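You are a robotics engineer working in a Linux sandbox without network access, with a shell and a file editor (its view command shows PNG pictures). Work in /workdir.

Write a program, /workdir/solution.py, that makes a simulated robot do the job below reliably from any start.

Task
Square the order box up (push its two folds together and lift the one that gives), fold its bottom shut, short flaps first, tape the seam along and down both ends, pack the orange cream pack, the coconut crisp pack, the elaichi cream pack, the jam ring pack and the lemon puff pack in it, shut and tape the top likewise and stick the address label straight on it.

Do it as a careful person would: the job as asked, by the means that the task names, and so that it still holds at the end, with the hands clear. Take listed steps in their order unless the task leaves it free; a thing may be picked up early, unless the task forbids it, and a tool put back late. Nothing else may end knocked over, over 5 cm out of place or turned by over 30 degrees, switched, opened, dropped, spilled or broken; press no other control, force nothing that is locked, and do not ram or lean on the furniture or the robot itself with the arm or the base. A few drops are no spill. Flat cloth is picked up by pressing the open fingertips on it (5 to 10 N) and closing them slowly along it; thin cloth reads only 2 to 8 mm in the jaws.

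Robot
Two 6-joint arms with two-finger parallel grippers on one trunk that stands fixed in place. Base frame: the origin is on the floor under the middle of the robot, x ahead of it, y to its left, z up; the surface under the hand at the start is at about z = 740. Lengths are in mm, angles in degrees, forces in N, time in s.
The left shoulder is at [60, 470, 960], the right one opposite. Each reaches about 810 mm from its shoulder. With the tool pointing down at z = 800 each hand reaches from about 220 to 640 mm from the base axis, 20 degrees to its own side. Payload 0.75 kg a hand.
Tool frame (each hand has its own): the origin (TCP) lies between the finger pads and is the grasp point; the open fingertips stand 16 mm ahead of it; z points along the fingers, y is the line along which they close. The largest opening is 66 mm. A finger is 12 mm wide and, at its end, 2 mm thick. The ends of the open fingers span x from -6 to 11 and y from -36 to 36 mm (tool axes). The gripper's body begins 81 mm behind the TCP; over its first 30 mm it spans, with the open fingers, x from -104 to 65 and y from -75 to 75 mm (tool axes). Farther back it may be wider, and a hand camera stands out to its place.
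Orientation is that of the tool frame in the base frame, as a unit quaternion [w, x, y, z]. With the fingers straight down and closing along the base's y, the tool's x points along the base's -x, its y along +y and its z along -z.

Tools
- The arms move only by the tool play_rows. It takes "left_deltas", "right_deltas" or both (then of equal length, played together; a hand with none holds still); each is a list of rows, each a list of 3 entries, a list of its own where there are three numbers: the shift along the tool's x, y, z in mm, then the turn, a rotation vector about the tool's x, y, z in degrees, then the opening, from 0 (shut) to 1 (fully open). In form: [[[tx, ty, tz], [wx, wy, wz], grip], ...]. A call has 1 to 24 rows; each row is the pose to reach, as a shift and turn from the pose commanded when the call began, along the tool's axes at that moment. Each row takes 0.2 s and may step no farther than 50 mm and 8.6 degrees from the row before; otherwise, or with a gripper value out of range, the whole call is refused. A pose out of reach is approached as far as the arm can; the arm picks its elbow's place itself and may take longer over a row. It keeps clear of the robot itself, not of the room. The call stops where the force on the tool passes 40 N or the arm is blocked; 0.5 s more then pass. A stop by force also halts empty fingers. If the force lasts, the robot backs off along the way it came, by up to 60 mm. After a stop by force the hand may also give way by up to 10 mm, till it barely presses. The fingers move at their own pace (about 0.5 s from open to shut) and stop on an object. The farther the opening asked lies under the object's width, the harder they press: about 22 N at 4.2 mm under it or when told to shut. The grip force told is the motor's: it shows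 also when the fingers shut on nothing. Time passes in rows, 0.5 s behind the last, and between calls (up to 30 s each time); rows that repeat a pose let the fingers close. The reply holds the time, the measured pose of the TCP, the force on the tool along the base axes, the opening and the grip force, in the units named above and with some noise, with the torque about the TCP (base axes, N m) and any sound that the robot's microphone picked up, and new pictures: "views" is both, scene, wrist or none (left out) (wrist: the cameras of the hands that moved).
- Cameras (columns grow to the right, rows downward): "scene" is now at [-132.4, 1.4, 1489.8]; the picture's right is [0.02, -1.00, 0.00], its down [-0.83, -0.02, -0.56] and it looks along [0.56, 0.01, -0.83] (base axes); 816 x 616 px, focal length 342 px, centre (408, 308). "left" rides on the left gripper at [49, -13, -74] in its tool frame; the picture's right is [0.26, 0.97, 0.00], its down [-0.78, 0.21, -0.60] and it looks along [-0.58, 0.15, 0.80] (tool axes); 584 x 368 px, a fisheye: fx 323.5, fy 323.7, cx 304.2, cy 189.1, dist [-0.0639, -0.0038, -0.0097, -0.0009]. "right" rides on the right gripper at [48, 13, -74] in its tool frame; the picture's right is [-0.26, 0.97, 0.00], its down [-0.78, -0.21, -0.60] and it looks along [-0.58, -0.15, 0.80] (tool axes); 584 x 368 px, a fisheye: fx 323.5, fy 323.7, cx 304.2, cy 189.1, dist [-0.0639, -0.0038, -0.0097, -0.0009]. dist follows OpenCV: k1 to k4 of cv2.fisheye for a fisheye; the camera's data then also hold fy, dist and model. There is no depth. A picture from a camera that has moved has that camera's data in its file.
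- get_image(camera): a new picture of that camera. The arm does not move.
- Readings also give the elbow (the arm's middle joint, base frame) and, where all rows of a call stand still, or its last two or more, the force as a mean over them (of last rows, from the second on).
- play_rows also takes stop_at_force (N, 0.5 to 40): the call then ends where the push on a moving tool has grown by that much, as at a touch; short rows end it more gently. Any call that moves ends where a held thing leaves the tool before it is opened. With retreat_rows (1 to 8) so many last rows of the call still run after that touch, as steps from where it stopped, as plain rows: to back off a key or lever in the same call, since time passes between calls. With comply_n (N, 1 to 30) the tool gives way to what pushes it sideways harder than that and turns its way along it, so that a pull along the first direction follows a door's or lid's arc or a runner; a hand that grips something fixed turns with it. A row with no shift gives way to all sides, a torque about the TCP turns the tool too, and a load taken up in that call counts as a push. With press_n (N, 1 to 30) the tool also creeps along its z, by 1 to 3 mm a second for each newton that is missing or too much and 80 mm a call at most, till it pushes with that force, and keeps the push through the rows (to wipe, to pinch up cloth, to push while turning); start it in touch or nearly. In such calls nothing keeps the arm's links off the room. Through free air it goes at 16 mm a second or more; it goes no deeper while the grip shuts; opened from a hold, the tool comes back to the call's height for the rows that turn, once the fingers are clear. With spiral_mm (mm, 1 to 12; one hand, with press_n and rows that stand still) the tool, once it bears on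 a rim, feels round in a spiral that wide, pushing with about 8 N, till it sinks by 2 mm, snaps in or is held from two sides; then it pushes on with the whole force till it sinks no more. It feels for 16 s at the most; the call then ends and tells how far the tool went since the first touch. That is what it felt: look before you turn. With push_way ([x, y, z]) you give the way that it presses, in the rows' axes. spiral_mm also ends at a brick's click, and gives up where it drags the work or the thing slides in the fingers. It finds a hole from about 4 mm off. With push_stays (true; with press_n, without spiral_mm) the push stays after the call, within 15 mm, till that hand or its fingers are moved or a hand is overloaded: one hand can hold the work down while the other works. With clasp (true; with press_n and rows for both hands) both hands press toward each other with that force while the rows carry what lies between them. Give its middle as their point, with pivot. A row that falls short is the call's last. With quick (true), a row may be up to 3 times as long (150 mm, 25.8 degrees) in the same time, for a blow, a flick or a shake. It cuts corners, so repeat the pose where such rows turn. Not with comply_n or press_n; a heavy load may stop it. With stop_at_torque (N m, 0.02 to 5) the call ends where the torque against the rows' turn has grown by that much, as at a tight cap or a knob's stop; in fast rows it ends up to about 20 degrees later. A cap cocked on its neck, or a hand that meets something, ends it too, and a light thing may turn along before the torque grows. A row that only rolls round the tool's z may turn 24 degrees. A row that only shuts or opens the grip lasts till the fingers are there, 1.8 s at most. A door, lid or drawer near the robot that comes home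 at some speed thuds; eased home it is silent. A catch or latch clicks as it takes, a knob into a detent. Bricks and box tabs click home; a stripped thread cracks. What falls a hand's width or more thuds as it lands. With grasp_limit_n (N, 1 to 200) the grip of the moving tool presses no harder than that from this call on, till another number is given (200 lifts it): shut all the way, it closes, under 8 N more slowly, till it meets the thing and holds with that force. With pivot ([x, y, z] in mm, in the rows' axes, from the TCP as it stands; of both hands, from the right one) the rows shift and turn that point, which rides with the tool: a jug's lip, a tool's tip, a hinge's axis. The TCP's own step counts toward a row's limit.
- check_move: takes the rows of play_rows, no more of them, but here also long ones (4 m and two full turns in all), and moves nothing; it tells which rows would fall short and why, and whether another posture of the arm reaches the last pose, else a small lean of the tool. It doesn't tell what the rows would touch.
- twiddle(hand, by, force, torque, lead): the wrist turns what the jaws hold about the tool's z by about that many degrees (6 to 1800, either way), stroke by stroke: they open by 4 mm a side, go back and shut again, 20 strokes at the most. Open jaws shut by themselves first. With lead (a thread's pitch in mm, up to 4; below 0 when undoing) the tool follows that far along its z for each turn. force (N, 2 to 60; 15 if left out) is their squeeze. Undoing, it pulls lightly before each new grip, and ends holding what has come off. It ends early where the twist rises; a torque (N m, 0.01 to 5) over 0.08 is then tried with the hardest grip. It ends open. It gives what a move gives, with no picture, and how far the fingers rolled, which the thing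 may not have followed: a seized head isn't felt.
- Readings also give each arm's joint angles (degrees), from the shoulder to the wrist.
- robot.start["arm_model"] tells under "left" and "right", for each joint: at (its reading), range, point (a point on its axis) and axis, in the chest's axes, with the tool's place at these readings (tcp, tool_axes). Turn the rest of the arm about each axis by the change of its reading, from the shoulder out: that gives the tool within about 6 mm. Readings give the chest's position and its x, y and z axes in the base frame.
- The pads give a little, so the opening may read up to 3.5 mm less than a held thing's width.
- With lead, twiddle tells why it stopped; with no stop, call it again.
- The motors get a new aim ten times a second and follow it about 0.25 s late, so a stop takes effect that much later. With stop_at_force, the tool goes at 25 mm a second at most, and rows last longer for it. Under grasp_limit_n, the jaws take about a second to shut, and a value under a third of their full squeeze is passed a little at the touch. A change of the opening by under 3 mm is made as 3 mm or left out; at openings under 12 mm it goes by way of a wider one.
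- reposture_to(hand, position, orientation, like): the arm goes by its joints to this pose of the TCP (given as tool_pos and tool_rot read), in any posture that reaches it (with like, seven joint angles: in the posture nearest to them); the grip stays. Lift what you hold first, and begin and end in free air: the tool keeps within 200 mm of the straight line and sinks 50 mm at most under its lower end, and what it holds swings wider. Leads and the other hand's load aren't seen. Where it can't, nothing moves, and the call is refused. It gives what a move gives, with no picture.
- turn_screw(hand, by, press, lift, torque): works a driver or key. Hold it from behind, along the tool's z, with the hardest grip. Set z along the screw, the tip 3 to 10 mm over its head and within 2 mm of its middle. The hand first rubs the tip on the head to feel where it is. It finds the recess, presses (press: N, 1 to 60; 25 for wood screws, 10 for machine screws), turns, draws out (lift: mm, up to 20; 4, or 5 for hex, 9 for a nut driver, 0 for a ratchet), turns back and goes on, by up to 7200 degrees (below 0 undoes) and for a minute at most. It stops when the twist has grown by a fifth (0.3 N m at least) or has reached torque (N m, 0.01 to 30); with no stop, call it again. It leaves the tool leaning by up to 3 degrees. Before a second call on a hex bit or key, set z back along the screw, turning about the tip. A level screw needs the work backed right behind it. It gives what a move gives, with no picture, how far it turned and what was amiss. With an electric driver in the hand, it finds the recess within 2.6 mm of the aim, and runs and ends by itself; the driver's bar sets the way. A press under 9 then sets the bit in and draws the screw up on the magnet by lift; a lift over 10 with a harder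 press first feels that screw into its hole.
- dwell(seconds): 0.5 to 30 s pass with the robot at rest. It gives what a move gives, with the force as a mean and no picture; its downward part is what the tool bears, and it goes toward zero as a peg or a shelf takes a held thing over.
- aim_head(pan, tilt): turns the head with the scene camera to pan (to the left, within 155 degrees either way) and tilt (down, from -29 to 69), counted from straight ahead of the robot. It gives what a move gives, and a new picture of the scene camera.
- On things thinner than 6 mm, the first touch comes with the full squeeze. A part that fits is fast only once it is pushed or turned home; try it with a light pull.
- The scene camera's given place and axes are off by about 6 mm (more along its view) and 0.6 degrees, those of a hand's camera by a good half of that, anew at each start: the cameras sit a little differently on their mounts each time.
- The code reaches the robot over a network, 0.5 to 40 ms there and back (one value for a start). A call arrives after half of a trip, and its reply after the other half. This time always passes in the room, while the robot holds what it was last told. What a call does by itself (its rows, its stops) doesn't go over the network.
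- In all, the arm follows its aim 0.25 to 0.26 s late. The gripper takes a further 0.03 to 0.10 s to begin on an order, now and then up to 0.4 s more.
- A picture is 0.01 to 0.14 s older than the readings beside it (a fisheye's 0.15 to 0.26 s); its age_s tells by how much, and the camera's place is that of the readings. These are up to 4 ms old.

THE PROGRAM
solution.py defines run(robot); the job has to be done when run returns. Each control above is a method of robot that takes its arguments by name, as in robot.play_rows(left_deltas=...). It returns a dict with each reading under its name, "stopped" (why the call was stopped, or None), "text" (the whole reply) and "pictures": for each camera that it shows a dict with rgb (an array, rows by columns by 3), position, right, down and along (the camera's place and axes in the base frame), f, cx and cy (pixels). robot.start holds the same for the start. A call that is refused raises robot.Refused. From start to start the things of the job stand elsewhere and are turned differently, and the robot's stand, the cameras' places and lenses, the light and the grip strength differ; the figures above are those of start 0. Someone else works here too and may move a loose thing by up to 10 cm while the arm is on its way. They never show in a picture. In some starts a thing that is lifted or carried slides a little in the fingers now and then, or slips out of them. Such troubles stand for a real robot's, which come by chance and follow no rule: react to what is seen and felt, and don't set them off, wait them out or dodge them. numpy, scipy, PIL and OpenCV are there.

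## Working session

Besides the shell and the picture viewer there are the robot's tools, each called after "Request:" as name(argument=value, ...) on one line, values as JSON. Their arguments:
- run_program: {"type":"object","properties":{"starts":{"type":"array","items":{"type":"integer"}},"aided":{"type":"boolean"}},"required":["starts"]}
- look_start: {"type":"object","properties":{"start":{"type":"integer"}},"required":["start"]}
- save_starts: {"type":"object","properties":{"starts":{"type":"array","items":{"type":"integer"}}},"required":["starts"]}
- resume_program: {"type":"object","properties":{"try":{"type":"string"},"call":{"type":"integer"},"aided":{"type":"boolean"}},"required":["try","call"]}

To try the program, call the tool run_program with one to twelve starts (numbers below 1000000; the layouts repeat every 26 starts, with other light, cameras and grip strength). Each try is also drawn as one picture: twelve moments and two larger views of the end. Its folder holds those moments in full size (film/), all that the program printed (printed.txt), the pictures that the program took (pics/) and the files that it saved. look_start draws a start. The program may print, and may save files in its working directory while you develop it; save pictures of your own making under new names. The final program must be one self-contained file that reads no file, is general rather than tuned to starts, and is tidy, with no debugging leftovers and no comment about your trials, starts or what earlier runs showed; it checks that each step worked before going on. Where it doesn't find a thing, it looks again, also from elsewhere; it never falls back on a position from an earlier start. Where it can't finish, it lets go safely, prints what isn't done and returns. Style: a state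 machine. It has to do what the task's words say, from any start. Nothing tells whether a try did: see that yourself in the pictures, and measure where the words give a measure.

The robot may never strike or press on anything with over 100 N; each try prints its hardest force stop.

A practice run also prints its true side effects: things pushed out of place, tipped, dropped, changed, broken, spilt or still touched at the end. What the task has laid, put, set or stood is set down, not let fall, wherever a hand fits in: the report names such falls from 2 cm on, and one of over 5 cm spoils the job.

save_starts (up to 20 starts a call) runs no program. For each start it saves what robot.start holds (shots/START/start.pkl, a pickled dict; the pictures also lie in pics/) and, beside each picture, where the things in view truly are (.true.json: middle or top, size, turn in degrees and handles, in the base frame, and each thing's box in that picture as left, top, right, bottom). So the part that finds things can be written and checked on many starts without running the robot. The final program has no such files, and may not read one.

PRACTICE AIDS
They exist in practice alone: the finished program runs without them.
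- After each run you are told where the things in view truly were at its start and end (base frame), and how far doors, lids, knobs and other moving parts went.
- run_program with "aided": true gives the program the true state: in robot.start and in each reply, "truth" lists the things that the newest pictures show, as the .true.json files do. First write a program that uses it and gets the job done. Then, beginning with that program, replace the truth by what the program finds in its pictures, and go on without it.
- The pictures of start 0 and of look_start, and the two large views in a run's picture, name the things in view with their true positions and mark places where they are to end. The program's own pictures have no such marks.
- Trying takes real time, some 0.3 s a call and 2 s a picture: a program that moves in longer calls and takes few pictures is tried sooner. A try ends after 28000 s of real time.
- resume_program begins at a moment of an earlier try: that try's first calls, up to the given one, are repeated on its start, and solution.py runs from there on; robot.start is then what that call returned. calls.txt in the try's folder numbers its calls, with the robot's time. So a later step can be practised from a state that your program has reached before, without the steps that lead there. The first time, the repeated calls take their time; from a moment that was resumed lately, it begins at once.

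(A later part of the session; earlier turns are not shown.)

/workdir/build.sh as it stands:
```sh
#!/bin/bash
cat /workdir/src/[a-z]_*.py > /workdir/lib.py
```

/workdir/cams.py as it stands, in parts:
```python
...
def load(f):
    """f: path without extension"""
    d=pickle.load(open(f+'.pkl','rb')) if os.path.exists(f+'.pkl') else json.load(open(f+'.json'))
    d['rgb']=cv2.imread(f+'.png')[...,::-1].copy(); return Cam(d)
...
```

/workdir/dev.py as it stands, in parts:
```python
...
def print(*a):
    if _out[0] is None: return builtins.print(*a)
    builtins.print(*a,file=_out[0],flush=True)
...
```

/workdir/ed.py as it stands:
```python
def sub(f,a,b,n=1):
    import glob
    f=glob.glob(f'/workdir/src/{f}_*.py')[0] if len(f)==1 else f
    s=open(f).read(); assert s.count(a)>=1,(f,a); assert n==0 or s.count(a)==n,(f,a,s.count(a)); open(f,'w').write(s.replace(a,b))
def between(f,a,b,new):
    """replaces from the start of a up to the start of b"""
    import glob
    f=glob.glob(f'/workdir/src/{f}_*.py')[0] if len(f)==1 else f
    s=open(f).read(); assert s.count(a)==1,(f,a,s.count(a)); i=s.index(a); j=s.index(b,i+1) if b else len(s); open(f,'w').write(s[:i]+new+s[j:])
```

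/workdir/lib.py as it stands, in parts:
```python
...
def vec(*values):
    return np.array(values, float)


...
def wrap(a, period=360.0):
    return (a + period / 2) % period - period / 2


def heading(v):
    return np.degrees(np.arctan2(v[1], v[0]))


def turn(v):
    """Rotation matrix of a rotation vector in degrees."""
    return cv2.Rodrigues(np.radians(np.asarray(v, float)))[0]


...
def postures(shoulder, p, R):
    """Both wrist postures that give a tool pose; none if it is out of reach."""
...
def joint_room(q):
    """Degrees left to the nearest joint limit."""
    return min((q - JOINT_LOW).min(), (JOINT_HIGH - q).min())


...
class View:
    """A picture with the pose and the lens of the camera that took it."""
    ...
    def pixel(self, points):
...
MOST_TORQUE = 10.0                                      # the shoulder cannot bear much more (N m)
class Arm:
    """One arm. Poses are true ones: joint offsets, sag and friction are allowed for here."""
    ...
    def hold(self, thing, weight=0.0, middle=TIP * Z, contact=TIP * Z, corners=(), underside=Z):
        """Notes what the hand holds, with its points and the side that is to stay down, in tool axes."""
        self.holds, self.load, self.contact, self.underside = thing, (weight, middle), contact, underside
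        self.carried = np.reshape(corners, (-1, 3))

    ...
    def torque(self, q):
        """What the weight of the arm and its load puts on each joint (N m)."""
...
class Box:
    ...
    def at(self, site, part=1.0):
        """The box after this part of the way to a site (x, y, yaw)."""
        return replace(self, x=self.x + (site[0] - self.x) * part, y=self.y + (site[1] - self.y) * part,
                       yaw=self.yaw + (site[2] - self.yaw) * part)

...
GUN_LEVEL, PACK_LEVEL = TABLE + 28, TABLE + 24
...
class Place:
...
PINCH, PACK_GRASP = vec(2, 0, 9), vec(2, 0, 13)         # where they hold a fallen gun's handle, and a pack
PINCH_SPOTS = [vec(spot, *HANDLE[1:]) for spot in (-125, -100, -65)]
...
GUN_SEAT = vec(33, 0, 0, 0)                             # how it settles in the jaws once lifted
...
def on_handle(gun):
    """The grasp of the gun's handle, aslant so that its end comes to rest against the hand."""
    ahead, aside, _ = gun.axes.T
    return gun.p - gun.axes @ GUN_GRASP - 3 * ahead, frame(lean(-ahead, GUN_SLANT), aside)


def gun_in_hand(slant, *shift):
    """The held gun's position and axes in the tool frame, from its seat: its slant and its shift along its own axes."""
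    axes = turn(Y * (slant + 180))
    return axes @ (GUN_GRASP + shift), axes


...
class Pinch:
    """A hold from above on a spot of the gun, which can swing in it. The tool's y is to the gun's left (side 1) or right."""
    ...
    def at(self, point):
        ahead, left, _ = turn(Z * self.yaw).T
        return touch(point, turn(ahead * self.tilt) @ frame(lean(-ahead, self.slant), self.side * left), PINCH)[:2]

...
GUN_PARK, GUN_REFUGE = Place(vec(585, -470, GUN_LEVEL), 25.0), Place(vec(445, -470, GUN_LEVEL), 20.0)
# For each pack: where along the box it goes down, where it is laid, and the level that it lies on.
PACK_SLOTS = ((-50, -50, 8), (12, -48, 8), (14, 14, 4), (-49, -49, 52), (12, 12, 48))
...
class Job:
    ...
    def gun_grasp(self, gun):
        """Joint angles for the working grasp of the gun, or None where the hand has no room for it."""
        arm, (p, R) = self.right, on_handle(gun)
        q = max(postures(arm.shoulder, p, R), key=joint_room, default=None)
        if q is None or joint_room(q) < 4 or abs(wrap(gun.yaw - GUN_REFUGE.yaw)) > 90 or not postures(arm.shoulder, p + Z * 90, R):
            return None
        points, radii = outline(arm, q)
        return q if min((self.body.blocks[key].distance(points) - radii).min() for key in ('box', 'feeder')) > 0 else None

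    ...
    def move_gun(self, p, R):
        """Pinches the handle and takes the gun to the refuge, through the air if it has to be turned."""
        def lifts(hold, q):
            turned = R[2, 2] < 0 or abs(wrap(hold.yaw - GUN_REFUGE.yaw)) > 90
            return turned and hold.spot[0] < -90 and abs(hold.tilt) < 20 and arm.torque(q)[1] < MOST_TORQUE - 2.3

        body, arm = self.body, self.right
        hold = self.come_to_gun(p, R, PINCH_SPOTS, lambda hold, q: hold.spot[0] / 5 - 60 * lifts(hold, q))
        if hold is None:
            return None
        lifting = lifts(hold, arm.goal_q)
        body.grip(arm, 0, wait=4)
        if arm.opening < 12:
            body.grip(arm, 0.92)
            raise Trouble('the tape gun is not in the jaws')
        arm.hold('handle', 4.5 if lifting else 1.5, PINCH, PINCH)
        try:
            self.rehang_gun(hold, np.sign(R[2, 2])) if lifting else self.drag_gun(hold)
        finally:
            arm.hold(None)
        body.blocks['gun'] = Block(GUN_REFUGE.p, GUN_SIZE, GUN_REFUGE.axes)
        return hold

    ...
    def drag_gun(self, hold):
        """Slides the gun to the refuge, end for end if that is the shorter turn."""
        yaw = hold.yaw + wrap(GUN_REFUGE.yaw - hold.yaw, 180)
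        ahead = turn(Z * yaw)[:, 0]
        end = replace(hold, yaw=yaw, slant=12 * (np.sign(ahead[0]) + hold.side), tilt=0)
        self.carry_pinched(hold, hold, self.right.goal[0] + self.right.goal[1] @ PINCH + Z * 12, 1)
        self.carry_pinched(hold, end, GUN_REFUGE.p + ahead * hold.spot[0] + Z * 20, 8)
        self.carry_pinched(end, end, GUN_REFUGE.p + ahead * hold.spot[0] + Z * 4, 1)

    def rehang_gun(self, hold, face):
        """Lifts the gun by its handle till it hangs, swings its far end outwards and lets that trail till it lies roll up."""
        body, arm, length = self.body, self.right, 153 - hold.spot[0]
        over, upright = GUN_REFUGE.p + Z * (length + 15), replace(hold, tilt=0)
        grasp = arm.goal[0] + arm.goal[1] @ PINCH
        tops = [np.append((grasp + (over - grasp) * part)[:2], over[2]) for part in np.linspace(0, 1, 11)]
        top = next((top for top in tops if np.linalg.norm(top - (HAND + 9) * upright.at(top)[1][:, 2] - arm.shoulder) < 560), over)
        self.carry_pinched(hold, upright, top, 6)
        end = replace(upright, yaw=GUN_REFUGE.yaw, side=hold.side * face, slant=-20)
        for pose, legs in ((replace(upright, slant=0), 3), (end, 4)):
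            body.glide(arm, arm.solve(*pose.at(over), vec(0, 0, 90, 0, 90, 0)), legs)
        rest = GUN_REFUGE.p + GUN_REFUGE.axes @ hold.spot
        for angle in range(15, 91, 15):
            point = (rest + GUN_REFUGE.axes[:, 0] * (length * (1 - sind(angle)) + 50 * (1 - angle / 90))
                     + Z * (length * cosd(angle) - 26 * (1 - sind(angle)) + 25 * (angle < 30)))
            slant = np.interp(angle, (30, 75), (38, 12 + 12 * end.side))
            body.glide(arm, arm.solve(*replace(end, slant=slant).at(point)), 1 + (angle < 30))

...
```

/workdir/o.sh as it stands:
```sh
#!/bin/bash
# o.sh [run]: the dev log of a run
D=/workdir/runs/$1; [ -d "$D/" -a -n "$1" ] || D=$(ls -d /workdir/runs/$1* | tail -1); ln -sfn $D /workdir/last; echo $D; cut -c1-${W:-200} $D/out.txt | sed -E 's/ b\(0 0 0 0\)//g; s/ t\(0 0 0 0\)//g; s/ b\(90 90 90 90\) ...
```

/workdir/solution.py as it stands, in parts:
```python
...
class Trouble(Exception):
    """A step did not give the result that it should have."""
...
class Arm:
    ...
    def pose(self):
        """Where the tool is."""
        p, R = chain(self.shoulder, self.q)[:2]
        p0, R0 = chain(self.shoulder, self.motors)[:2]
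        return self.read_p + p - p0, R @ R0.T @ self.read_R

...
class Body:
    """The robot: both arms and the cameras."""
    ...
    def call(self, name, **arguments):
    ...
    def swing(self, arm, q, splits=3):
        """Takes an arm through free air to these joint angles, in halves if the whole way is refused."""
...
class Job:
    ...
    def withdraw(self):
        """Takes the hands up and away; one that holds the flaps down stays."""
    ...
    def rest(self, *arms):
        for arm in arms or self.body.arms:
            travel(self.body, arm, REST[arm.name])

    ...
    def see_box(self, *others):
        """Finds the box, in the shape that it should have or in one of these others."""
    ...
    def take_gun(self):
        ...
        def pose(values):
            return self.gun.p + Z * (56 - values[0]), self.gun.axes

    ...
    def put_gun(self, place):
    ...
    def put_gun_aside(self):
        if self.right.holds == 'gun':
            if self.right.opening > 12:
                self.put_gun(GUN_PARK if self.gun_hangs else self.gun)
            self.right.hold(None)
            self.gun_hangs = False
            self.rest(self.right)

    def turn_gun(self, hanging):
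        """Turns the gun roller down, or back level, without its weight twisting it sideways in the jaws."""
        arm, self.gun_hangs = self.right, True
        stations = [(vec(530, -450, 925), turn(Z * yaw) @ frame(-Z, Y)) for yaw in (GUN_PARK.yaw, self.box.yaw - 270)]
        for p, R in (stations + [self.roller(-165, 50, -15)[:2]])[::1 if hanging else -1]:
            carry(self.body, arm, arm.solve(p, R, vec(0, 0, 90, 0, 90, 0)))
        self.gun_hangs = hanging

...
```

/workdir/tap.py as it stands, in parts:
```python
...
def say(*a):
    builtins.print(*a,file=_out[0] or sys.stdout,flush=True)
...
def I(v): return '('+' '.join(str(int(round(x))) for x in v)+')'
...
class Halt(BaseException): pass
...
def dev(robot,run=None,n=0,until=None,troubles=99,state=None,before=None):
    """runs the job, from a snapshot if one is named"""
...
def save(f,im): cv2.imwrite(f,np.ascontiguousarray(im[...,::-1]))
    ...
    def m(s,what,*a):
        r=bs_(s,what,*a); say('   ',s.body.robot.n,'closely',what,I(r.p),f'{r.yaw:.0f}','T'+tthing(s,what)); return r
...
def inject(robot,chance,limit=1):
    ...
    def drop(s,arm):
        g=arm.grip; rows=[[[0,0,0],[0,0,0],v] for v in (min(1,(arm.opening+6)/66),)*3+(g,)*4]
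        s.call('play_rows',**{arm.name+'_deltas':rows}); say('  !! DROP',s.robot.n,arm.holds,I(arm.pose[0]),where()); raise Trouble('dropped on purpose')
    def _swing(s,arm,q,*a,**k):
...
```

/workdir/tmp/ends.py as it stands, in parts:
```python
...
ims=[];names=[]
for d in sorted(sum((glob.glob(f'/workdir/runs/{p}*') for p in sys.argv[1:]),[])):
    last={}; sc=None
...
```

View /workdir/tmp/m.png

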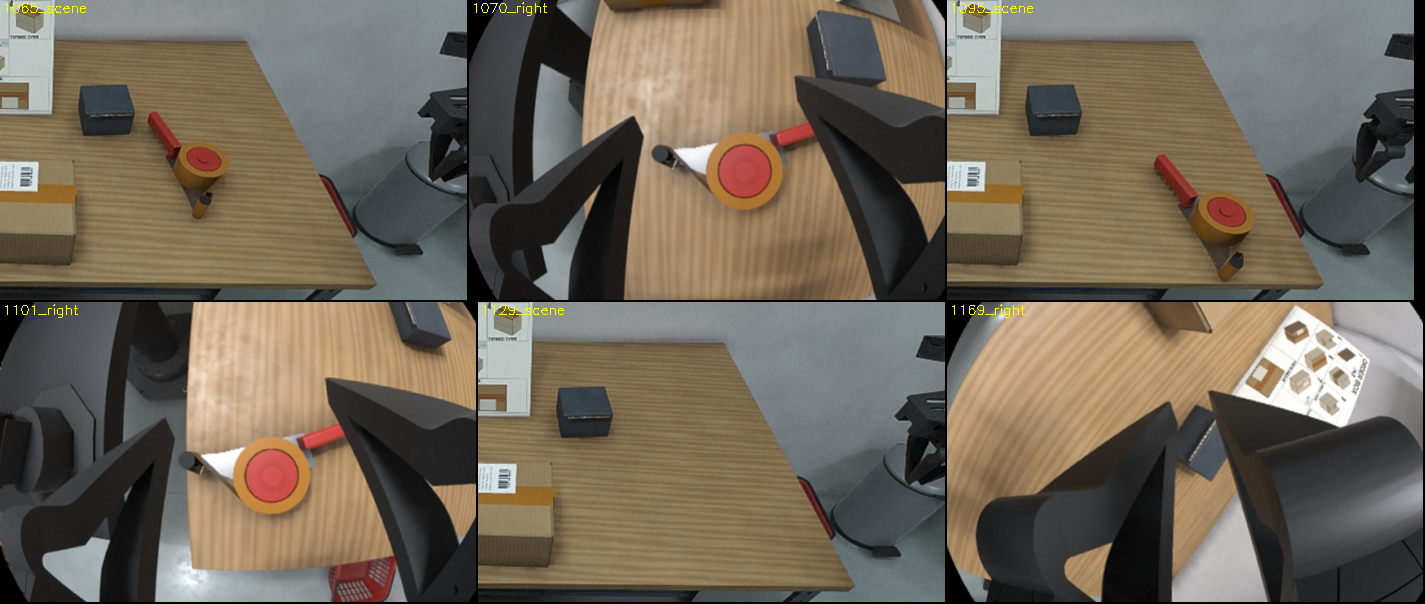

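```bash
cd /workdir; cat > tmp/final.py <<'EOF'
"""sheet for plain runs: last scene picture, and per taped side the last check pictures (scene + wrist)"""
import sys,glob,json,re; sys.path.insert(0,'/workdir')
from tap import *
from PIL import Image
def ld(f):
    j=json.load(open(f[:-4]+'.json')); j['rgb']=np.array(Image.open(f).convert('RGB')); return View(j)
ims=[];names=[]
for d in sorted(sum((glob.glob(f'/workdir/runs/{p}*') for p in sys.argv[1:]),[]),key=lambda d:int(d.split('start')[-1])):
    S=d.split('start')[-1]; fs=sorted(glob.glob(d+'/pics/*.png'),key=lambda f:int(f.split('/')[-1].split('_')[0]))
    sc=None; checks=[]
    for f in fs:
        if 'scene' in f: sc=f
        elif 'right' in f:
            v=ld(f); a=v.R[:,2]
            if -0.85<a[2]<-0.5 and abs(wrap(heading(a)-141))<22 and v.p[2]<1130 and -420<v.p[1]<-200 and 480<v.p[0]<700: checks.append((v,ld(sc)))
    for tag,want in(('b',True),('t',False)):
        c=[x for x in checks if (x[0].p[2]>1020)==want]
        if not c: ims+=[np.zeros((150,150,3),np.uint8)]*2; names+=[S+tag+'?']*2; continue
        v,s=c[-1]; ims.append(cv2.resize(v.rgb[40:330,150:440],(170,170),interpolation=cv2.INTER_AREA))
        x,y=s.pixel(vec(375,-113,890 if want else 810)).astype(int); ims.append(cv2.resize(s.rgb[y-100:y+100,x-100:x+100],(170,170),interpolation=cv2.INTER_AREA)); names+=[S+tag,'']
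    s=ld(sc); x,y=s.pixel(vec(430,-150,780)).astype(int); ims.append(cv2.resize(s.rgb[y-100:y+100,x-180:x+180],(306,170),interpolation=cv2.INTER_AREA)); names.append(S)
rows=[]
for i in range(0,len(ims),5):
    r=np.hstack([cv2.resize(m,(m.shape[1]*170//m.shape[0],170)) for m in ims[i:i+5]]); r=np.ascontiguousarray(r); cv2.putText(r,names[i+4],(3,14),0,.5,(255,255,0),1); rows.append(r)
if len(rows)%2: rows.append(rows[0]*0)
Image.fromarray(np.vstack([np.hstack(rows[i:i+2]) for i in range(0,len(rows),2)])).save('/workdir/tmp/m.png')
EOF
python tmp/final.py 103
```

```text
(no output)
```

View /workdir/tmp/m.png

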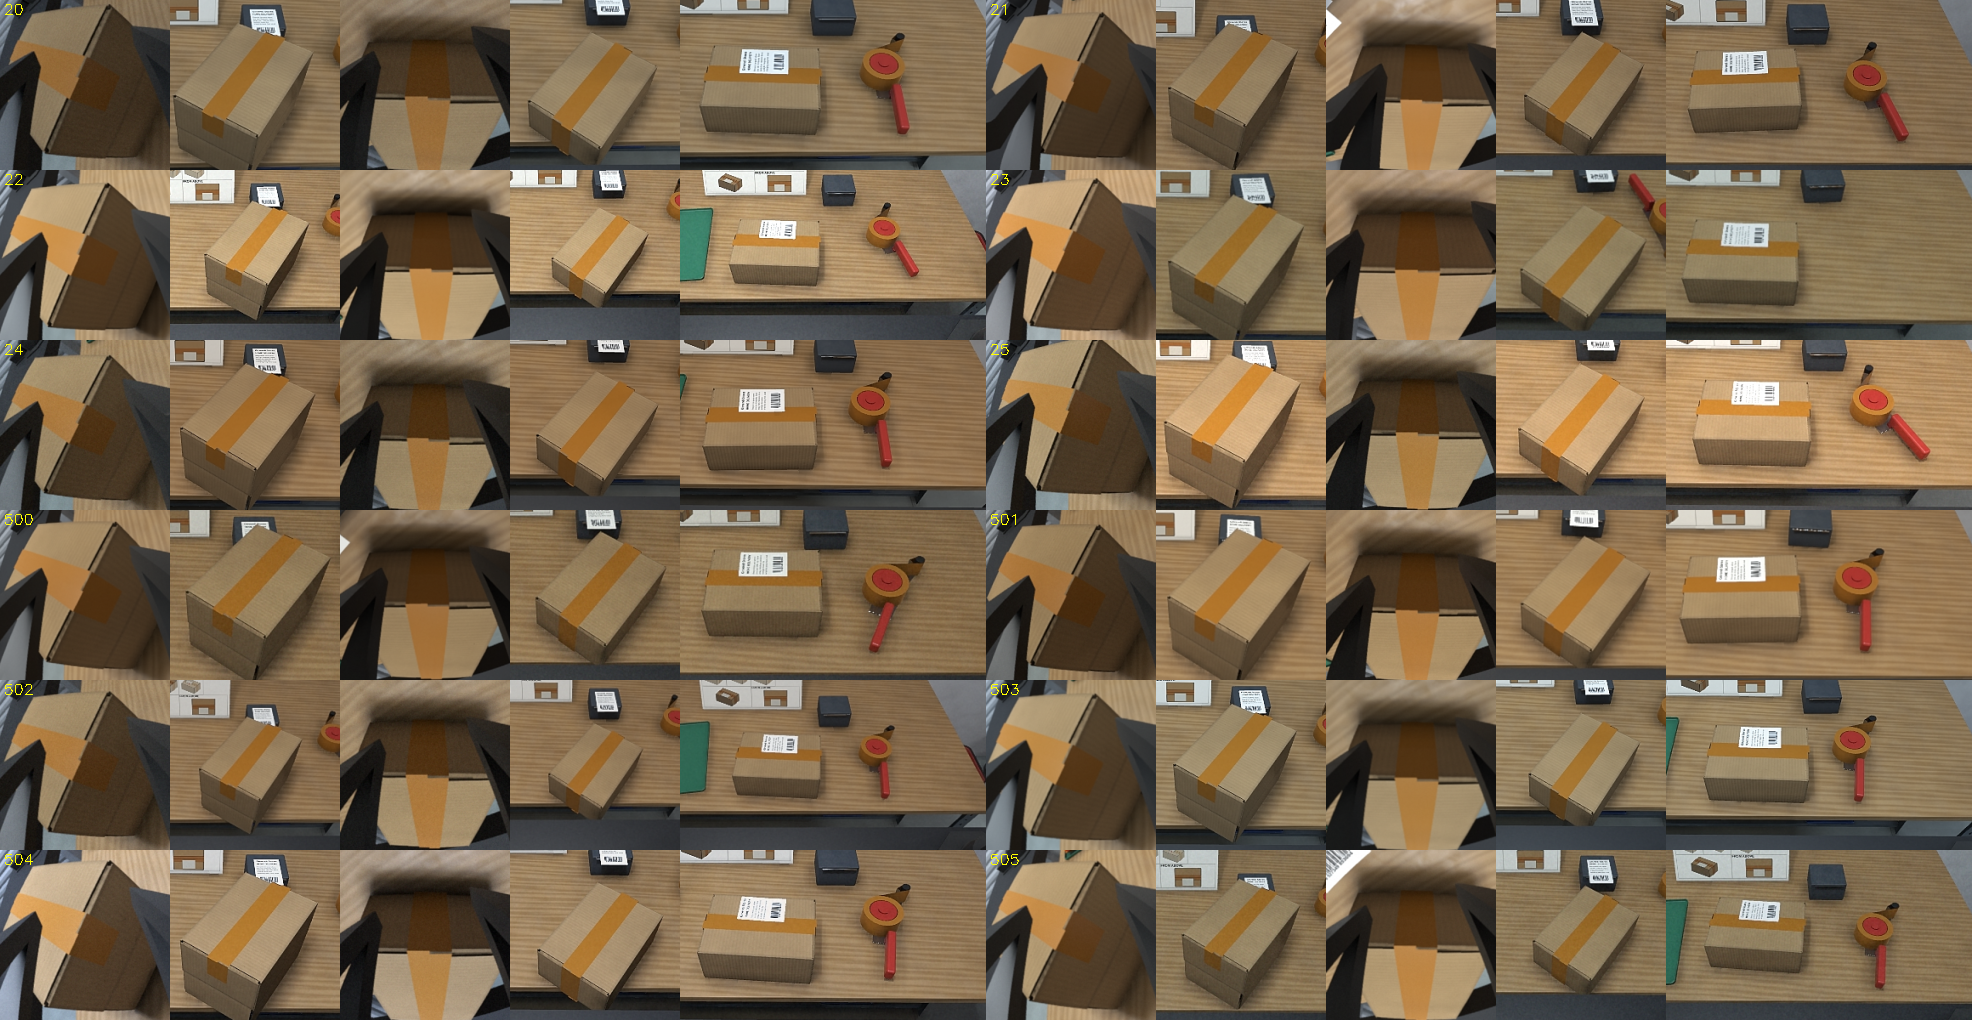

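```bash
cd /workdir; sed -n 60,166p src/d_paths.py; cat > tmp/feas.py <<'EOF'
import sys,pickle; sys.path.insert(0,'/workdir')
from lib import *
st=pickle.load(open('/workdir/shots/2/start.pkl','rb'))
a=Arm('right',st)
m,ax=gun_in_hand(*GUN_SEAT)
a.hold('gun',4.5,m+ax@(25*X))
for xy in((445,-470),(480,-450),(530,-370),(585,-470)):
    print(xy,end=' ')
    for yaw in range(20,380,30):
        p,R=on_handle(Place(vec(*xy,GUN_LEVEL),yaw))
        q=max(postures(a.shoulder,p,R),key=joint_room,default=None)
        ok=postures(a.shoulder,p+Z*90,R)
        print(f'{yaw}:'+('--' if q is None or not ok else f'{joint_room(q):.0f}/{a.torque(q)[1]:.1f}'),end=' ')
    print()
EOF
python tmp/feas.py
```

```text
def leg_is_free(body, arm, one, other):
    """Whether the straight way between two nodes (joint angles, margin) keeps its distance and spares what is carried."""
    count = int(joint_gap(one[0], other[0]) / 7) + 2
    strain = max(MOST_TORQUE, *(arm.torque(q)[1] + 0.1 for q, _ in (one, other)))
    for i in sorted(range(count), key=lambda i: -(i & -i)):
        q = one[0] + (other[0] - one[0]) * i / count
        margin = min(30, one[1] + 3 * i, other[1] + 3 * (count - i))
        if (clearance(body, arm, q) < margin or (chain(arm.shoulder, q)[1] @ arm.underside)[2] > 0.55
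                or arm.torque(q)[1] > strain):
            return False
    return True


def find_way(body, arm, goal):
    """Joint angles to pass through on a free way to the goal: two trees of ways grow towards each other."""
    def node(q):
        return q, min(30, clearance(body, arm, q) - 3)

    def nearest(tree, q):
        return min(tree, key=lambda way: joint_gap(way[-1][0], q))

    def shortened(way):
        last = next(i for i in range(len(way) - 1, 0, -1) if i == 1 or leg_is_free(body, arm, way[0], way[i]))
        return [way[last][0]] + (shortened(way[last:]) if last < len(way) - 1 else [])

    random, ends = np.random.default_rng(0), [node(arm.goal_q), node(goal)]
    if leg_is_free(body, arm, *ends):
        return [goal]
    trees = [[[end]] for end in ends]
    for attempt in range(3000):
        own, other = trees[attempt % 2], trees[1 - attempt % 2]
        q = goal + (arm.goal_q - goal) * random.uniform(0, 1, 2).repeat(3)
        q[:3] += (REST[arm.name][:3] - q[:3]) * random.uniform(0, 1)
        q = q + random.normal(0, 1, 6) * (15, 12, 12, 25, 25, 25) * min(2, attempt / 30)
        way = nearest(own, q)
        new = node(way[-1][0] + (q - way[-1][0]) * min(1, random.uniform(30, 200) / joint_gap(way[-1][0], q)))
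        if joint_room(new[0]) < 8 or abs(new[0][4]) < 10 or new[1] < min(30, way[-1][1] + 5) or arm.torque(new[0])[1] > MOST_TORQUE:
            continue
        if leg_is_free(body, arm, way[-1], new):
            own.append(way + [new])
            rest = nearest(other, new[0])
            if leg_is_free(body, arm, new, rest[-1]):
                way = own[-1] + rest[::-1]
                return shortened(way[::-1] if attempt % 2 else way)
    raise Trouble(f'the {arm.name} arm finds no free way')


def travel(body, arm, goal):
    """Takes an arm to these joint angles without touching anything."""
    for end in find_way(body, arm, goal):
        start = arm.goal_q
        count = int(np.abs((end - start) / (40, 30, 30, 50, 40, 70)).max()) + 1
        for q in np.linspace(start, end, count + 1)[1:]:
            body.swing(arm, q)


def carry(body, arm, goal):
    """The same along a straight line where there is room for that, which keeps a load low and over the table."""
    if all(clearance(body, arm, q) > 8 and joint_room(q) > 3 for q in arm.line_to(goal, 12)):
        body.glide(arm, goal, int(joint_gap(arm.goal_q, goal) / 60) + 1)
    else:
        travel(body, arm, goal)


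def posture_for(arm, route, margin=4):
    """Joint angles for the first pose of a route from which the arm can follow all of it with most room."""
    rated = []
    for first in postures(arm.shoulder, *route[0][:2]):
        q, room = first, joint_room(first)
        for (p0, R0, *_), (p1, R1, *_) in zip(route, route[1:]):
            twist = turn_of(R0.T @ R1)
            count = int(max(np.linalg.norm(p1 - p0) / 30, np.linalg.norm(twist) / 6)) + 1
            for k in np.linspace(0, 1, count + 1)[1:]:
                found = postures(arm.shoulder, p0 + (p1 - p0) * k, R0 @ turn(twist * k))
                new = min(found, key=lambda near: np.abs(near - q).sum(), default=q + 90)
                room = min(room, joint_room(new), abs(new[4]) - 4, 2 * (22 - np.abs(new - q).max()))
                q = new
        if room > margin:
            rated.append((min(room, 20) - np.abs(first - arm.goal_q).sum() / 100, first))
    if not rated:
        raise Trouble(f'the {arm.name} arm has no posture for {np.round(route[0][0])}')
    return max(rated, key=lambda item: item[0])[1]


def reach(body, arm, route):
    """Takes an arm to the first pose of a route, in a posture that can follow the rest of it."""
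    travel(body, arm, posture_for(arm, route))


def peek(body, arm, target, way, distance):
    """A picture of a place from this distance with a hand's camera, looking this way or, if that is too far, more outwards."""
    along, down = unit(vec(-0.58, 0.15 * arm.side, 0.8)), unit(vec(-0.78, 0.21 * arm.side, -0.6))
    outwards = unit((target - arm.shoulder) * (1, 1, 0))
    if arm.grip < 0.7:
        body.grip(arm, 0.9, wait=1)
    for sight in (unit(unit(way) + outwards * more) for more in (0, 0.3, 0.6, 1)):
        options = []
        for up in (Z, -Z, X, -X, Y, -Y):
            if abs(up @ sight) < 0.9:
                R = frame(sight, up) @ frame(along, down).T
                p = target - sight * distance - R @ vec(48.5, -13 * arm.side, -74)
                options += [q for q in postures(arm.shoulder, p, R) if joint_room(q) > 6 and clearance(body, arm, q) > 25]
        if options:
            travel(body, arm, min(options, key=lambda q: np.abs(q - arm.q).sum()))
            return body.look(arm)
    raise Trouble(f'the {arm.name} arm cannot look at {np.round(target)}')
(445, -470) 20:36/6.2 50:43/6.8 80:34/7.8 110:25/8.7 140:18/9.3 170:3/9.5 200:6/9.3 230:22/8.8 260:32/7.9 290:41/6.9 320:40/6.2 350:31/6.0 
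(480, -450) 20:43/6.8 50:40/7.4 80:31/8.4 110:21/9.3 140:11/9.9 170:5/10.2 200:5/10.1 230:17/9.5 260:27/8.7 290:37/7.7 320:44/6.9 350:39/6.6 
(530, -370) 20:42/7.8 50:37/8.3 80:27/9.2 110:14/10.1 140:-5/10.9 170:-- 200:-- 230:-- 260:14/10.1 290:27/9.1 320:37/8.3 350:42/7.8 
(585, -470) 20:36/8.8 50:28/9.5 80:15/10.4 110:-- 140:-- 170:-- 200:-- 230:-- 260:11/10.6 290:25/9.6 320:35/8.9 350:39/8.6 
```

```bash
cd /workdir; python - <<'EOF'
from ed import *
sub('h', '''        if q is None or joint_room(q) < 4 or abs(wrap(gun.yaw - GUN_REFUGE.yaw)) > 90 or not postures(arm.shoulder, p + Z * 90, R):
''', '''        if q is None or joint_room(q) < 10 or arm.torque(q)[1] > MOST_TORQUE - 2 or not postures(arm.shoulder, p + Z * 90, R):
''')
sub('h', '''        """Pinches the handle and takes the gun to the refuge, through the air if it has to be turned."""
        def lifts(hold, q):
            turned = R[2, 2] < 0 or abs(wrap(hold.yaw - GUN_REFUGE.yaw)) > 90
            return turned and hold.spot[0] < -90 and abs(hold.tilt) < 20 and arm.torque(q)[1] < MOST_TORQUE - 2.3
''', '''        """Pinches the handle and takes the gun to the refuge, through the air if it lies roll down."""
        def lifts(hold, q):
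            return R[2, 2] < 0 and hold.spot[0] < -90 and abs(hold.tilt) < 20 and arm.torque(q)[1] < MOST_TORQUE - 2.3
''')
sub('h', '''self.rehang_gun(hold, np.sign(R[2, 2])) if lifting''', '''self.rehang_gun(hold) if lifting''')
sub('h', '''        """Slides the gun to the refuge, end for end if that is the shorter turn."""
        yaw = hold.yaw + wrap(GUN_REFUGE.yaw - hold.yaw, 180)
''', '''        """Slides the gun to the refuge and turns it by a quarter at most."""
        yaw = hold.yaw + np.clip(wrap(GUN_REFUGE.yaw - hold.yaw), -90, 90)
''')
sub('h', '''    def rehang_gun(self, hold, face):''', '''    def rehang_gun(self, hold):''')
sub('h', '''side=hold.side * face, slant=-20)''', '''side=-hold.side, slant=-20)''')
sub('h', '''        over, upright = GUN_REFUGE.p + Z * (length + 15), replace(hold, tilt=0)
''', '''        over, upright = GUN_TURN + Z * (length + 15), replace(hold, tilt=0)
''')
sub('h', '''# For each pack:''', '''GUN_TURN = vec(505, -450, GUN_LEVEL)                    # a hanging gun is farthest from the table's edges here
# For each pack:''')
EOF
./build.sh; cat > tmp/feas.py <<'EOF'
import sys,pickle,glob,json; sys.path.insert(0,'/workdir')
from lib import *
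st=pickle.load(open('/workdir/shots/2/start.pkl','rb'))
a=Arm('right',st)
for xy in((409,-203),(474,-203),(409,-343),(480,-346),(445,-470),(600,-470),(585,-500)):
    print(xy,end=' ')
    for yaw in (-30,0,30,60,110,290):
        p,R=on_handle(Place(vec(*xy,GUN_LEVEL),yaw))
        q=max(postures(a.shoulder,p,R),key=joint_room,default=None)
        ok=postures(a.shoulder,p+Z*90,R)
        print(f'{yaw}:'+('--' if q is None or not ok else f'{joint_room(q):.0f}/{a.torque(q)[1]:.1f}'),end=' ')
    print()
p=GUN_TURN+Z*293
for sl in(0,-20):
  for side in(1,-1):
    a.hold('handle',4.5,PINCH,PINCH); f=postures(a.shoulder,*Pinch(PINCH_SPOTS[0],20,side,sl,0).at(p)); print(sl,side,[(np.round(q),round(a.torque(q)[1],1)) for q in f[:1]], np.linalg.norm(p-209*Pinch(PINCH_SPOTS[0],20,side,sl,0).at(p)[1][:,2]-a.shoulder))
EOF
python tmp/feas.py
```

```text
(409, -203) -30:36/6.0 0:44/5.2 30:42/4.9 60:44/5.2 110:31/6.7 290:23/7.4 
(474, -203) -30:32/6.6 0:40/5.9 30:42/5.7 60:38/6.1 110:22/7.6 290:16/8.0 
(409, -343) -30:42/4.6 0:30/4.0 30:31/4.1 60:43/4.7 110:33/6.3 290:36/5.9 
(480, -346) -30:42/5.4 0:43/4.9 30:45/5.0 60:40/5.8 110:23/7.4 290:30/6.7 
(445, -470) -30:35/4.3 0:31/4.1 30:41/4.6 60:40/5.5 110:25/7.1 290:41/5.4 
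(600, -470) -30:35/6.5 0:37/6.4 30:32/6.8 60:22/7.7 110:-- 290:23/7.6 
(585, -500) -30:37/6.3 0:38/6.2 30:33/6.7 60:23/7.6 110:-- 290:27/7.2 
0 1 [(array([  3.,  18.,  63.,   0.,  98., -17.]), np.float64(8.3))] 542.5375931675151
0 -1 [(array([  2.,  17.,  65.,   0.,  98., 162.]), np.float64(8.2))] 542.5375931675151
-20 1 [(array([  5.,  38.,  33.,  -6., 128., -18.]), np.float64(9.5))] 593.7461666477636
-20 -1 [(array([  5.,  37.,  35.,  -6., 127., 162.]), np.float64(9.3))] 593.7461666477636
```

```bash
cd /workdir; python - <<'EOF'
from ed import *
sub('h', '''side=-hold.side, slant=-20)''', '''side=-hold.side, slant=-12)''')
sub('h', '''GUN_TURN = vec(505, -450, GUN_LEVEL)  ''', '''GUN_TURN = vec(495, -450, GUN_LEVEL)  ''')
EOF
./build.sh; cat > tmp/droptest.py <<'EOF'
import sys; sys.path.insert(0,"/workdir")
from tap import *
SEED=1
def test(job):
    job.see_box()
    rnd=np.random.default_rng(SEED); arm,body=job.right,job.body; swing=Body.swing; left=[None]
    def _swing(s,a,q,*x,**k):
        if left[0] is not None and a.holds=='gun':
            left[0]-=1
            if left[0]<0:
                left[0]=None; swing(s,a,a.goal_q+(q-a.goal_q)*rnd.uniform(.1,1)); g=a.grip
                s.call('play_rows',right_deltas=[[[0,0,0],[0,0,0],v] for v in (min(1,(a.opening+6)/66),)*3+(g,)*4])
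                say('  >> DROP',s.robot.n,I(a.pose[0])); raise Trouble('dropped')
        swing(s,a,q,*x,**k)
    Body.swing=_swing; lost=0
    for k in range(24):
        try:
            job.take_gun(); say('  >> TAKEN',body.robot.n,I(job.gun.p),round(job.gun.yaw)); lost=0
            if k%4==0:
                job.put_gun(Place(vec(rnd.uniform(450,490),rnd.uniform(-480,-450),GUN_LEVEL),rnd.choice([125,150,235,260]))); job.rest(arm); continue
            if rnd.uniform()<.5:
                left[0]=int(rnd.integers(1,6)); job.turn_gun(hanging=True)
            else:
                job.turn_gun(hanging=True); left[0]=int(rnd.integers(1,5)); job.put_gun_aside()
            left[0]=None
        except Trouble as t:
            left[0]=None
            if 'dropped' not in str(t): say('  >> trouble',str(t)[:80]); lost+='seen' in str(t)
            job.withdraw()
            if lost: break
    raise Halt

def run(robot): dev(robot,run='101_start142',n=807,before=test)
EOF
cp tmp/droptest.py solution.py
```

```text
(no output)
```

Request:
resume_program(try="101_start142", call=807, aided=true)

```text
start 142: the program ran to its end; ended at 2301 s after 883 calls; force stops 1, the hardest at 40 N; side effects: order box back top is still touched; order box front top is still touched; picture: runs/104_start142/film.png
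truly, at the start (base frame, mm): orange cream pack middle [358.0, 393.0, 766.0], turned -87.0 degrees; order box inside top [421.0, 148.0, 833.0], turned -97.0 degrees; coconut crisp pack middle [422.0, 400.0, 766.0], turned -90.0 degrees; elaichi cream pack middle [486.0, 396.0, 766.0], turned -86.0 degrees; jam ring pack middle [550.0, 404.0, 766.0], turned -89.0 degrees; lemon puff pack middle [614.0, 400.0, 766.0], turned -87.0 degrees; address label middle [687.0, -190.0, 815.0], turned -90.0 degrees; order box back bottom flap middle [348.0, -24.0, 752.0], turned to 0.0 degrees (shut 90.0, open 0.0); order box front bottom flap middle [370.0, 155.0, 742.0], turned to 0.0 degrees (shut 90.0, open 0.0); order box back wall middle [446.0, -36.0, 752.0], turned to 178.0 degrees (shut 90.0, open 0.0); order box left bottom flap middle [379.0, 194.0, 749.0], turned to 0.0 degrees (shut 90.0, open 0.0); order box left wall middle [473.0, 182.0, 749.0], turned to 2.0 degrees (shut 90.0, open 0.0); order box back top flap middle [544.0, -49.0, 752.0], turned to 0.0 degrees (shut 90.0, open 0.0); order tray middle [486.0, 399.0, 746.0], turned -88.0 degrees; order box front top flap middle [566.0, 130.0, 742.0], turned to 0.0 degrees (shut 90.0, open 0.0); order box left top flap middle [567.0, 170.0, 749.0], turned to 0.0 degrees (shut 90.0, open 0.0)
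truly, at the end (base frame, mm): order box middle [428.0, -47.0, 795.0], turned -36.0 degrees; coconut crisp pack middle [419.0, -140.0, 769.0], turned 57.0 degrees; jam ring pack middle [416.0, -139.0, 813.0], turned 54.0 degrees; lemon puff pack middle [367.0, -106.0, 809.0], turned 54.0 degrees; address label middle [687.0, -190.0, 815.0], turned -90.0 degrees; order box left top flap middle [301.0, -69.0, 844.0], turned to 90.0 degrees (shut 90.0, open 0.0); order box left wall middle [265.0, -41.0, 795.0], turned to 91.9 degrees (shut 90.0, open 0.0); order box front top flap middle [401.0, -84.0, 848.0], turned to 90.3 degrees (shut 90.0, open 0.0); order box back top flap middle [341.0, -154.0, 848.0], turned to 90.3 degrees (shut 90.0, open 0.0); order box back wall middle [314.0, -191.0, 795.0], turned to 88.1 degrees (shut 90.0, open 0.0); order box back bottom flap middle [341.0, -154.0, 742.0], turned to 90.0 degrees (shut 90.0, open 0.0); order box right top flap middle [442.0, -169.0, 844.0], turned to 90.0 degrees (shut 90.0, open 0.0); order box right wall middle [477.0, -197.0, 795.0], turned to 91.9 degrees (shut 90.0, open 0.0); label feeder middle [713.0, -190.0, 777.0], turned -90.0 degrees
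truly, parts that move: order box back bottom flap turns from 90 (shut) to 0 (open) degrees: 0 at the start, 0 to 90 on the way, 90 at the end; order box front bottom flap turns from 90 (shut) to 0 (open) degrees: 0 at the start, 0 to 0 on the way, 0 at the end; order box back wall turns from 90 (shut) to 0 (open) degrees: 178 at the start, 88.1 to 178 on the way, 88.1 at the end; order box left bottom flap turns from 90 (shut) to 0 (open) degrees: 0 at the start, 0 to 0 on the way, 0 at the end; order box left wall turns from 90 (shut) to 0 (open) degrees: 2 at the start, 2 to 91.9 on the way, 91.9 at the end; order box back top flap turns from 90 (shut) to 0 (open) degrees: 0 at the start, 0 to 90.3 on the way, 90.3 at the end; order box front top flap turns from 90 (shut) to 0 (open) degrees: 0 at the start, 0 to 90.3 on the way, 90.3 at the end; order box left top flap turns from 90 (shut) to 0 (open) degrees: 0 at the start, 0 to 90 on the way, 90 at the end
```

```bash
cd /workdir; W=170 N=600 ./o.sh 104_start142 | grep -v -E "find_gun|fit tape|roll_tape" | sed -E 's/np.float64//g; s/ T\?//; s/pinch .*\(-?1.0\), /  pinch /' | cut -c1-110 | head -120
```

```text
/workdir/runs/104_start142
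    809 see_box [369.5 -118.1 yaw142.2 r0 s90 B T] c0.15 T[376.2 -120.3 yaw143.3 r0 s92 B T]
    819 fallen gun (592 -516 786) h (520 -571 758) yaw36 tilt90 T(595 -517 786) h(522 -571 758) yaw36 tilt90
      pinch (48.0), (30.0), '(-23 56 59 59 71 -70)')
  >> TAKEN 858 (544 -454 768) 41
  >> TAKEN 893 (470 -451 768) 126
  >> DROP 905 (561 -284 1067)
    916 fallen gun (599 -458 768) h (673 -517 761) yaw152 tilt177 T(605 -458 767) h(681 -515 761) yaw143 tilt1
      pinch (-24.0), (0.0), '(-2 60 52 -14 48 33)')
    948 fallen gun (461 -478 768) h (403 -553 761) yaw63 tilt177 T(462 -480 767) h(405 -556 761) yaw53 tilt176
      pinch (0.0), (0.0), '(-18 23 121 0 36 -81)')
  >> trouble stopped (right hand): the held thing left the tool
  >> TAKEN 997 (455 -504 768) 14
  >> DROP 1001 (435 -516 826)
  >> TAKEN 1023 (484 -506 768) 10
  >> TAKEN 1061 (473 -478 768) -98
  >> DROP 1076 (497 -408 931)
    1087 fallen gun (494 -341 769) h (511 -248 771) yaw-112 tilt0 T(497 -337 769) h(516 -244 769) yaw-102 tilt
      pinch (0.0), (0.0), '(24 40 85 0 55 -44)')
  >> TAKEN 1131 (453 -453 768) -22
  >> trouble stopped (right hand): the held thing left the tool
    1154 fallen gun (520 -409 769) h (549 -319 771) yaw-119 tilt0 T(524 -405 769) h(554 -315 769) yaw-108 tilt
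      pinch (0.0), (0.0), '(20 49 66 0 64 -42)')
  >> TAKEN 1196 (455 -455 768) -29
  >> DROP 1201 (430 -445 849)
  >> TAKEN 1222 (488 -432 768) -5
  >> TAKEN 1260 (456 -467 768) -98
  >> DROP 1264 (425 -376 909)
  >> TAKEN 1284 (397 -465 768) -16
  >> DROP 1289 (415 -463 861)
  >> TAKEN 1311 (454 -407 768) -18
  >> DROP 1328 (540 -364 1021)
    1340 fallen gun (746 -328 790) h (833 -295 773) yaw-158 tilt90 T(754 -324 789) h(840 -288 772) yaw-157 til
      pinch (-24.0), (30.0), '(25 57 49 -36 54 12)')
    1370 fallen gun (815 -449 768) h (868 -371 761) yaw-113 tilt177 T(820 -444 767) h(869 -363 761) yaw-121 ti
    pinch None
    1401 fallen gun (517 -460 768) h (589 -399 761) yaw-129 tilt177 T(523 -457 769) h(592 -392 768) yaw-137 ti
      pinch (-24.0), (0.0), '(1 43 86 29 39 -71)')
  >> TAKEN 1454 (447 -463 768) 21
REFUSED reposture_to it found no way there; nothing moved (-4 19 0 119 -80 16 102)
  >> TAKEN 1488 (471 -472 768) -122
  >> DROP 1500 (555 -293 1070)
    1512 fallen gun (775 -431 790) h (847 -490 773) yaw142 tilt90 T(782 -434 789) h(853 -493 772) yaw140 tilt9
      pinch (-12.0), (-30.0), '(-4 52 56 23 47 25)')
  >> trouble the right arm cannot reach [ 758. -397.  861.]
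    1536 fallen gun (777 -427 790) h (846 -489 773) yaw139 tilt90 T(784 -430 789) h(853 -493 772) yaw138 tilt9
      pinch (-12.0), (-30.0), '(-3 52 57 21 45 30)')
  >> trouble the right arm cannot reach [ 762. -392.  861.]
    1562 fallen gun (858 -360 769) h (883 -451 771) yaw95 tilt0 T(864 -360 769) h(884 -453 769) yaw102 tilt0
    pinch None
  >> trouble the right arm has no posture for [ 820. -332.  873.]
    1579 fallen gun (857 -360 769) h (882 -452 771) yaw94 tilt0 T(864 -360 769) h(884 -453 769) yaw102 tilt0
    pinch None
  >> trouble the right arm has no posture for [ 820. -332.  873.]
    1596 fallen gun (857 -360 769) h (882 -451 771) yaw94 tilt0 T(864 -360 769) h(884 -453 769) yaw102 tilt0
    pinch None
  >> trouble the right arm has no posture for [ 820. -331.  873.]
    1613 fallen gun (857 -360 769) h (882 -452 771) yaw94 tilt0 T(864 -360 769) h(884 -453 769) yaw102 tilt0
    pinch None
  >> trouble the right arm has no posture for [ 820. -332.  873.]
    1630 fallen gun (858 -360 769) h (883 -451 771) yaw95 tilt0 T(864 -360 769) h(884 -453 769) yaw102 tilt0
    pinch None
  >> trouble the right arm has no posture for [ 820. -332.  873.]
    1647 fallen gun (858 -360 769) h (883 -451 771) yaw95 tilt0 T(864 -360 769) h(884 -453 769) yaw102 tilt0
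    pinch None
  >> trouble the right arm has no posture for [ 820. -332.  873.]
    1664 fallen gun (858 -360 769) h (883 -451 771) yaw95 tilt0 T(864 -360 769) h(884 -453 769) yaw102 tilt0
    pinch None
  >> trouble the right arm has no posture for [ 820. -332.  873.]
    1681 fallen gun (857 -360 769) h (882 -452 771) yaw94 tilt0 T(864 -360 769) h(884 -453 769) yaw102 tilt0
    pinch None
  >> trouble the right arm has no posture for [ 820. -332.  873.]
HALT 1687
END 1689 t=2300 real=818
```

```bash
cd /workdir; grep -n -i -E "passed|limit|STOP" runs/104_start142/calls.log runs/104_start142/out.txt | cut -c1-220 | head; python - <<'EOF'
import pickle
L=pickle.load(open('/workdir/runs/104_start142/log.pkl','rb'))
print(type(L),len(L))
try:
    for i,e in enumerate(L):
        s=str(e)
        if 'passed its limit' in s: print(i,s[:200])
except Exception as x: print(x)
EOF
```

```text
runs/104_start142/out.txt:18:  >> trouble stopped (right hand): the held thing left the tool
runs/104_start142/out.txt:36:  >> trouble stopped (right hand): the held thing left the tool
<class 'dict'> 4
```

```bash
cd /workdir; sed -n '/^class Tap/,/^def /p' tap.py | cut -c1-220 | head -40; grep -n -E "withdraw|lift_off" runs/104_start142/calls.log | sed -E 's/\[.*//' | cut -c1-170 | head -12
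```

```text
class Tap:
    def __init__(s,robot,n=0):
        _out[0]=open('out.txt','w'); s.robot=robot; s.Refused=robot.Refused; s.start=robot.start; s.n=n; s.truth={}; s.now={}; s.log=open('log.pkl','wb'); s.take('start',{},robot.start)
    def take(s,name,k,r):
        if r.get('truth'): s.now={t['name'].replace('order box ',''):t for t in r['truth']}; s.truth.update(s.now)
        for c,d in (r.get('pictures') or {}).items():
            os.makedirs('p',exist_ok=True); cv2.imwrite(f'p/{s.n:03d}_{c}.png',d['rgb'][...,::-1])
        s.reply=r; s.t=r.get('time',getattr(s,'t',0) if 't' in s.__dict__ else 0)
        rr={a:b for a,b in r.items() if a not in('pictures','text')}; rr['pictures']={c:{a:b for a,b in d.items() if a!='rgb'} for c,d in (r.get('pictures') or {}).items()}
        pickle.dump(dict(n=s.n,name=name,k=k,r=rr),s.log); s.log.flush()
    def __getattr__(s,name):
        def f(**k):
            try: r=getattr(s.robot,name)(**k)
            except s.Refused as e: say('REFUSED',name,e,I(k.get('like',[]))); raise
            s.n+=1; s.take(name,k,r); return r
        return f
def readlog(run):
151:975 withdraw:1445 R(497 -472 1017) lag(0 -1 3) push(1 0 -2) F(2 -1 -1) o14   
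152:976 withdraw:1451/rest:1455 swing R(428 -480 1042) q(-10 -13 111 18 59 86)  
153:977 withdraw:1451/rest:1455 swing R(348 -499 1069) q(-12 -21 111 9 79 36)  
154:978 withdraw:1451/rest:1455 swing R(257 -519 1099) q(-14 -29 110 0 99 -14)  
175:1002 withdraw:1448/lift_off:424 R(422 -510 1018) lag(2 2 12) push(6 0 -4) F(1 1 -2) o0   TR(-449 172 -56) box(375 -120 143)
524:1386 take_gun:1653/fetch_gun:1701/pull_gun:1736/lift_off:424 R(448 -470 839) lag(-1 0 0) push(0 0 1) F(0 0 -2) o20   
650:1522 withdraw:1445 R(747 -417 855) lag(1 -5 0) push(-2 0 1) F(4 -1 1) o14   
651:1523 withdraw:1451/rest:1455 swing R(670 -463 966) q(-3 40 52 13 68 24)  
652:1524 withdraw:1451/rest:1455 swing R(552 -499 1051) q(-7 17 70 9 79 11)  
653:1525 withdraw:1451/rest:1455 swing R(407 -518 1097) q(-10 -6 90 4 89 -2)  
654:1526 withdraw:1451/rest:1455 swing R(257 -519 1099) q(-14 -29 110 0 99 -14)  
671:1546 withdraw:1445 R(750 -407 854) lag(0 -1 -1) push(-3 0 1) F(-6 0 0) o14   
```

```bash
cd /workdir; python - <<'EOF'
import pickle
f=open('/workdir/runs/104_start142/log.pkl','rb')
while True:
    try: e=pickle.load(f)
    except EOFError: break
    if e['r'].get('stopped'): print(e['n'],e['name'],str(e['r']['stopped'])[:100])
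EOF
grep -E "^(135[0-9]|136[0-2]) " runs/104_start142/calls.log | sed -E 's/\[.*//' | cut -c1-170
```

```text
972 reposture_to stopped (right hand): the held thing left the tool; the commanded pose is now the measured one
1141 reposture_to stopped (right hand): the held thing left the tool; the commanded pose is now the measured one
1547 reposture_to stopped (right hand): the force on the tool passed its limit at 40 N (the readings are from after th
1350 take_gun:1653/fetch_gun:1700/topple_gun:1756/carry_pinched:1786 swing R(701 -317 843) q(21 56 49 -34 53 7)  
1351 take_gun:1653/fetch_gun:1700/topple_gun:1756/carry_pinched:1786 swing R(711 -335 856) q(19 55 48 -33 53 5)  
1352 take_gun:1653/fetch_gun:1700/topple_gun:1756/carry_pinched:1786 swing R(719 -358 862) q(17 55 47 -32 53 2)  
1353 take_gun:1653/fetch_gun:1700/topple_gun:1756/carry_pinched:1786 swing R(726 -377 870) q(15 55 45 -30 53 -1)  
1354 take_gun:1653/fetch_gun:1702 R(727 -376 869) lag(1 -1 1) push(-2 0 0) F(0 0 0) o61   
1355 take_gun:1653/fetch_gun:1705/glide:373 swing R(713 -368 886) q(16 51 49 -31 54 0)  
1356 take_gun:1653/fetch_gun:1705/glide:373 swing R(700 -362 904) q(17 47 53 -31 55 1)  
1357 take_gun:1653/fetch_gun:1705/glide:373 swing R(687 -355 922) q(18 44 57 -32 55 2)  
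1358 take_gun:1653/fetch_gun:1707/rest:1455 swing R(592 -460 1022) q(9 21 74 -23 67 -3)  
1359 take_gun:1653/fetch_gun:1707/rest:1455 swing R(455 -520 1086) q(0 -2 89 -14 79 -10)  
1360 take_gun:1653/fetch_gun:1707/rest:1455 swing R(306 -530 1107) q(-9 -25 106 -6 91 -15)  
1361 take_gun:1653/fetch_gun:1707/rest:1455 swing R(257 -519 1098) q(-14 -29 110 0 99 -14)  
```

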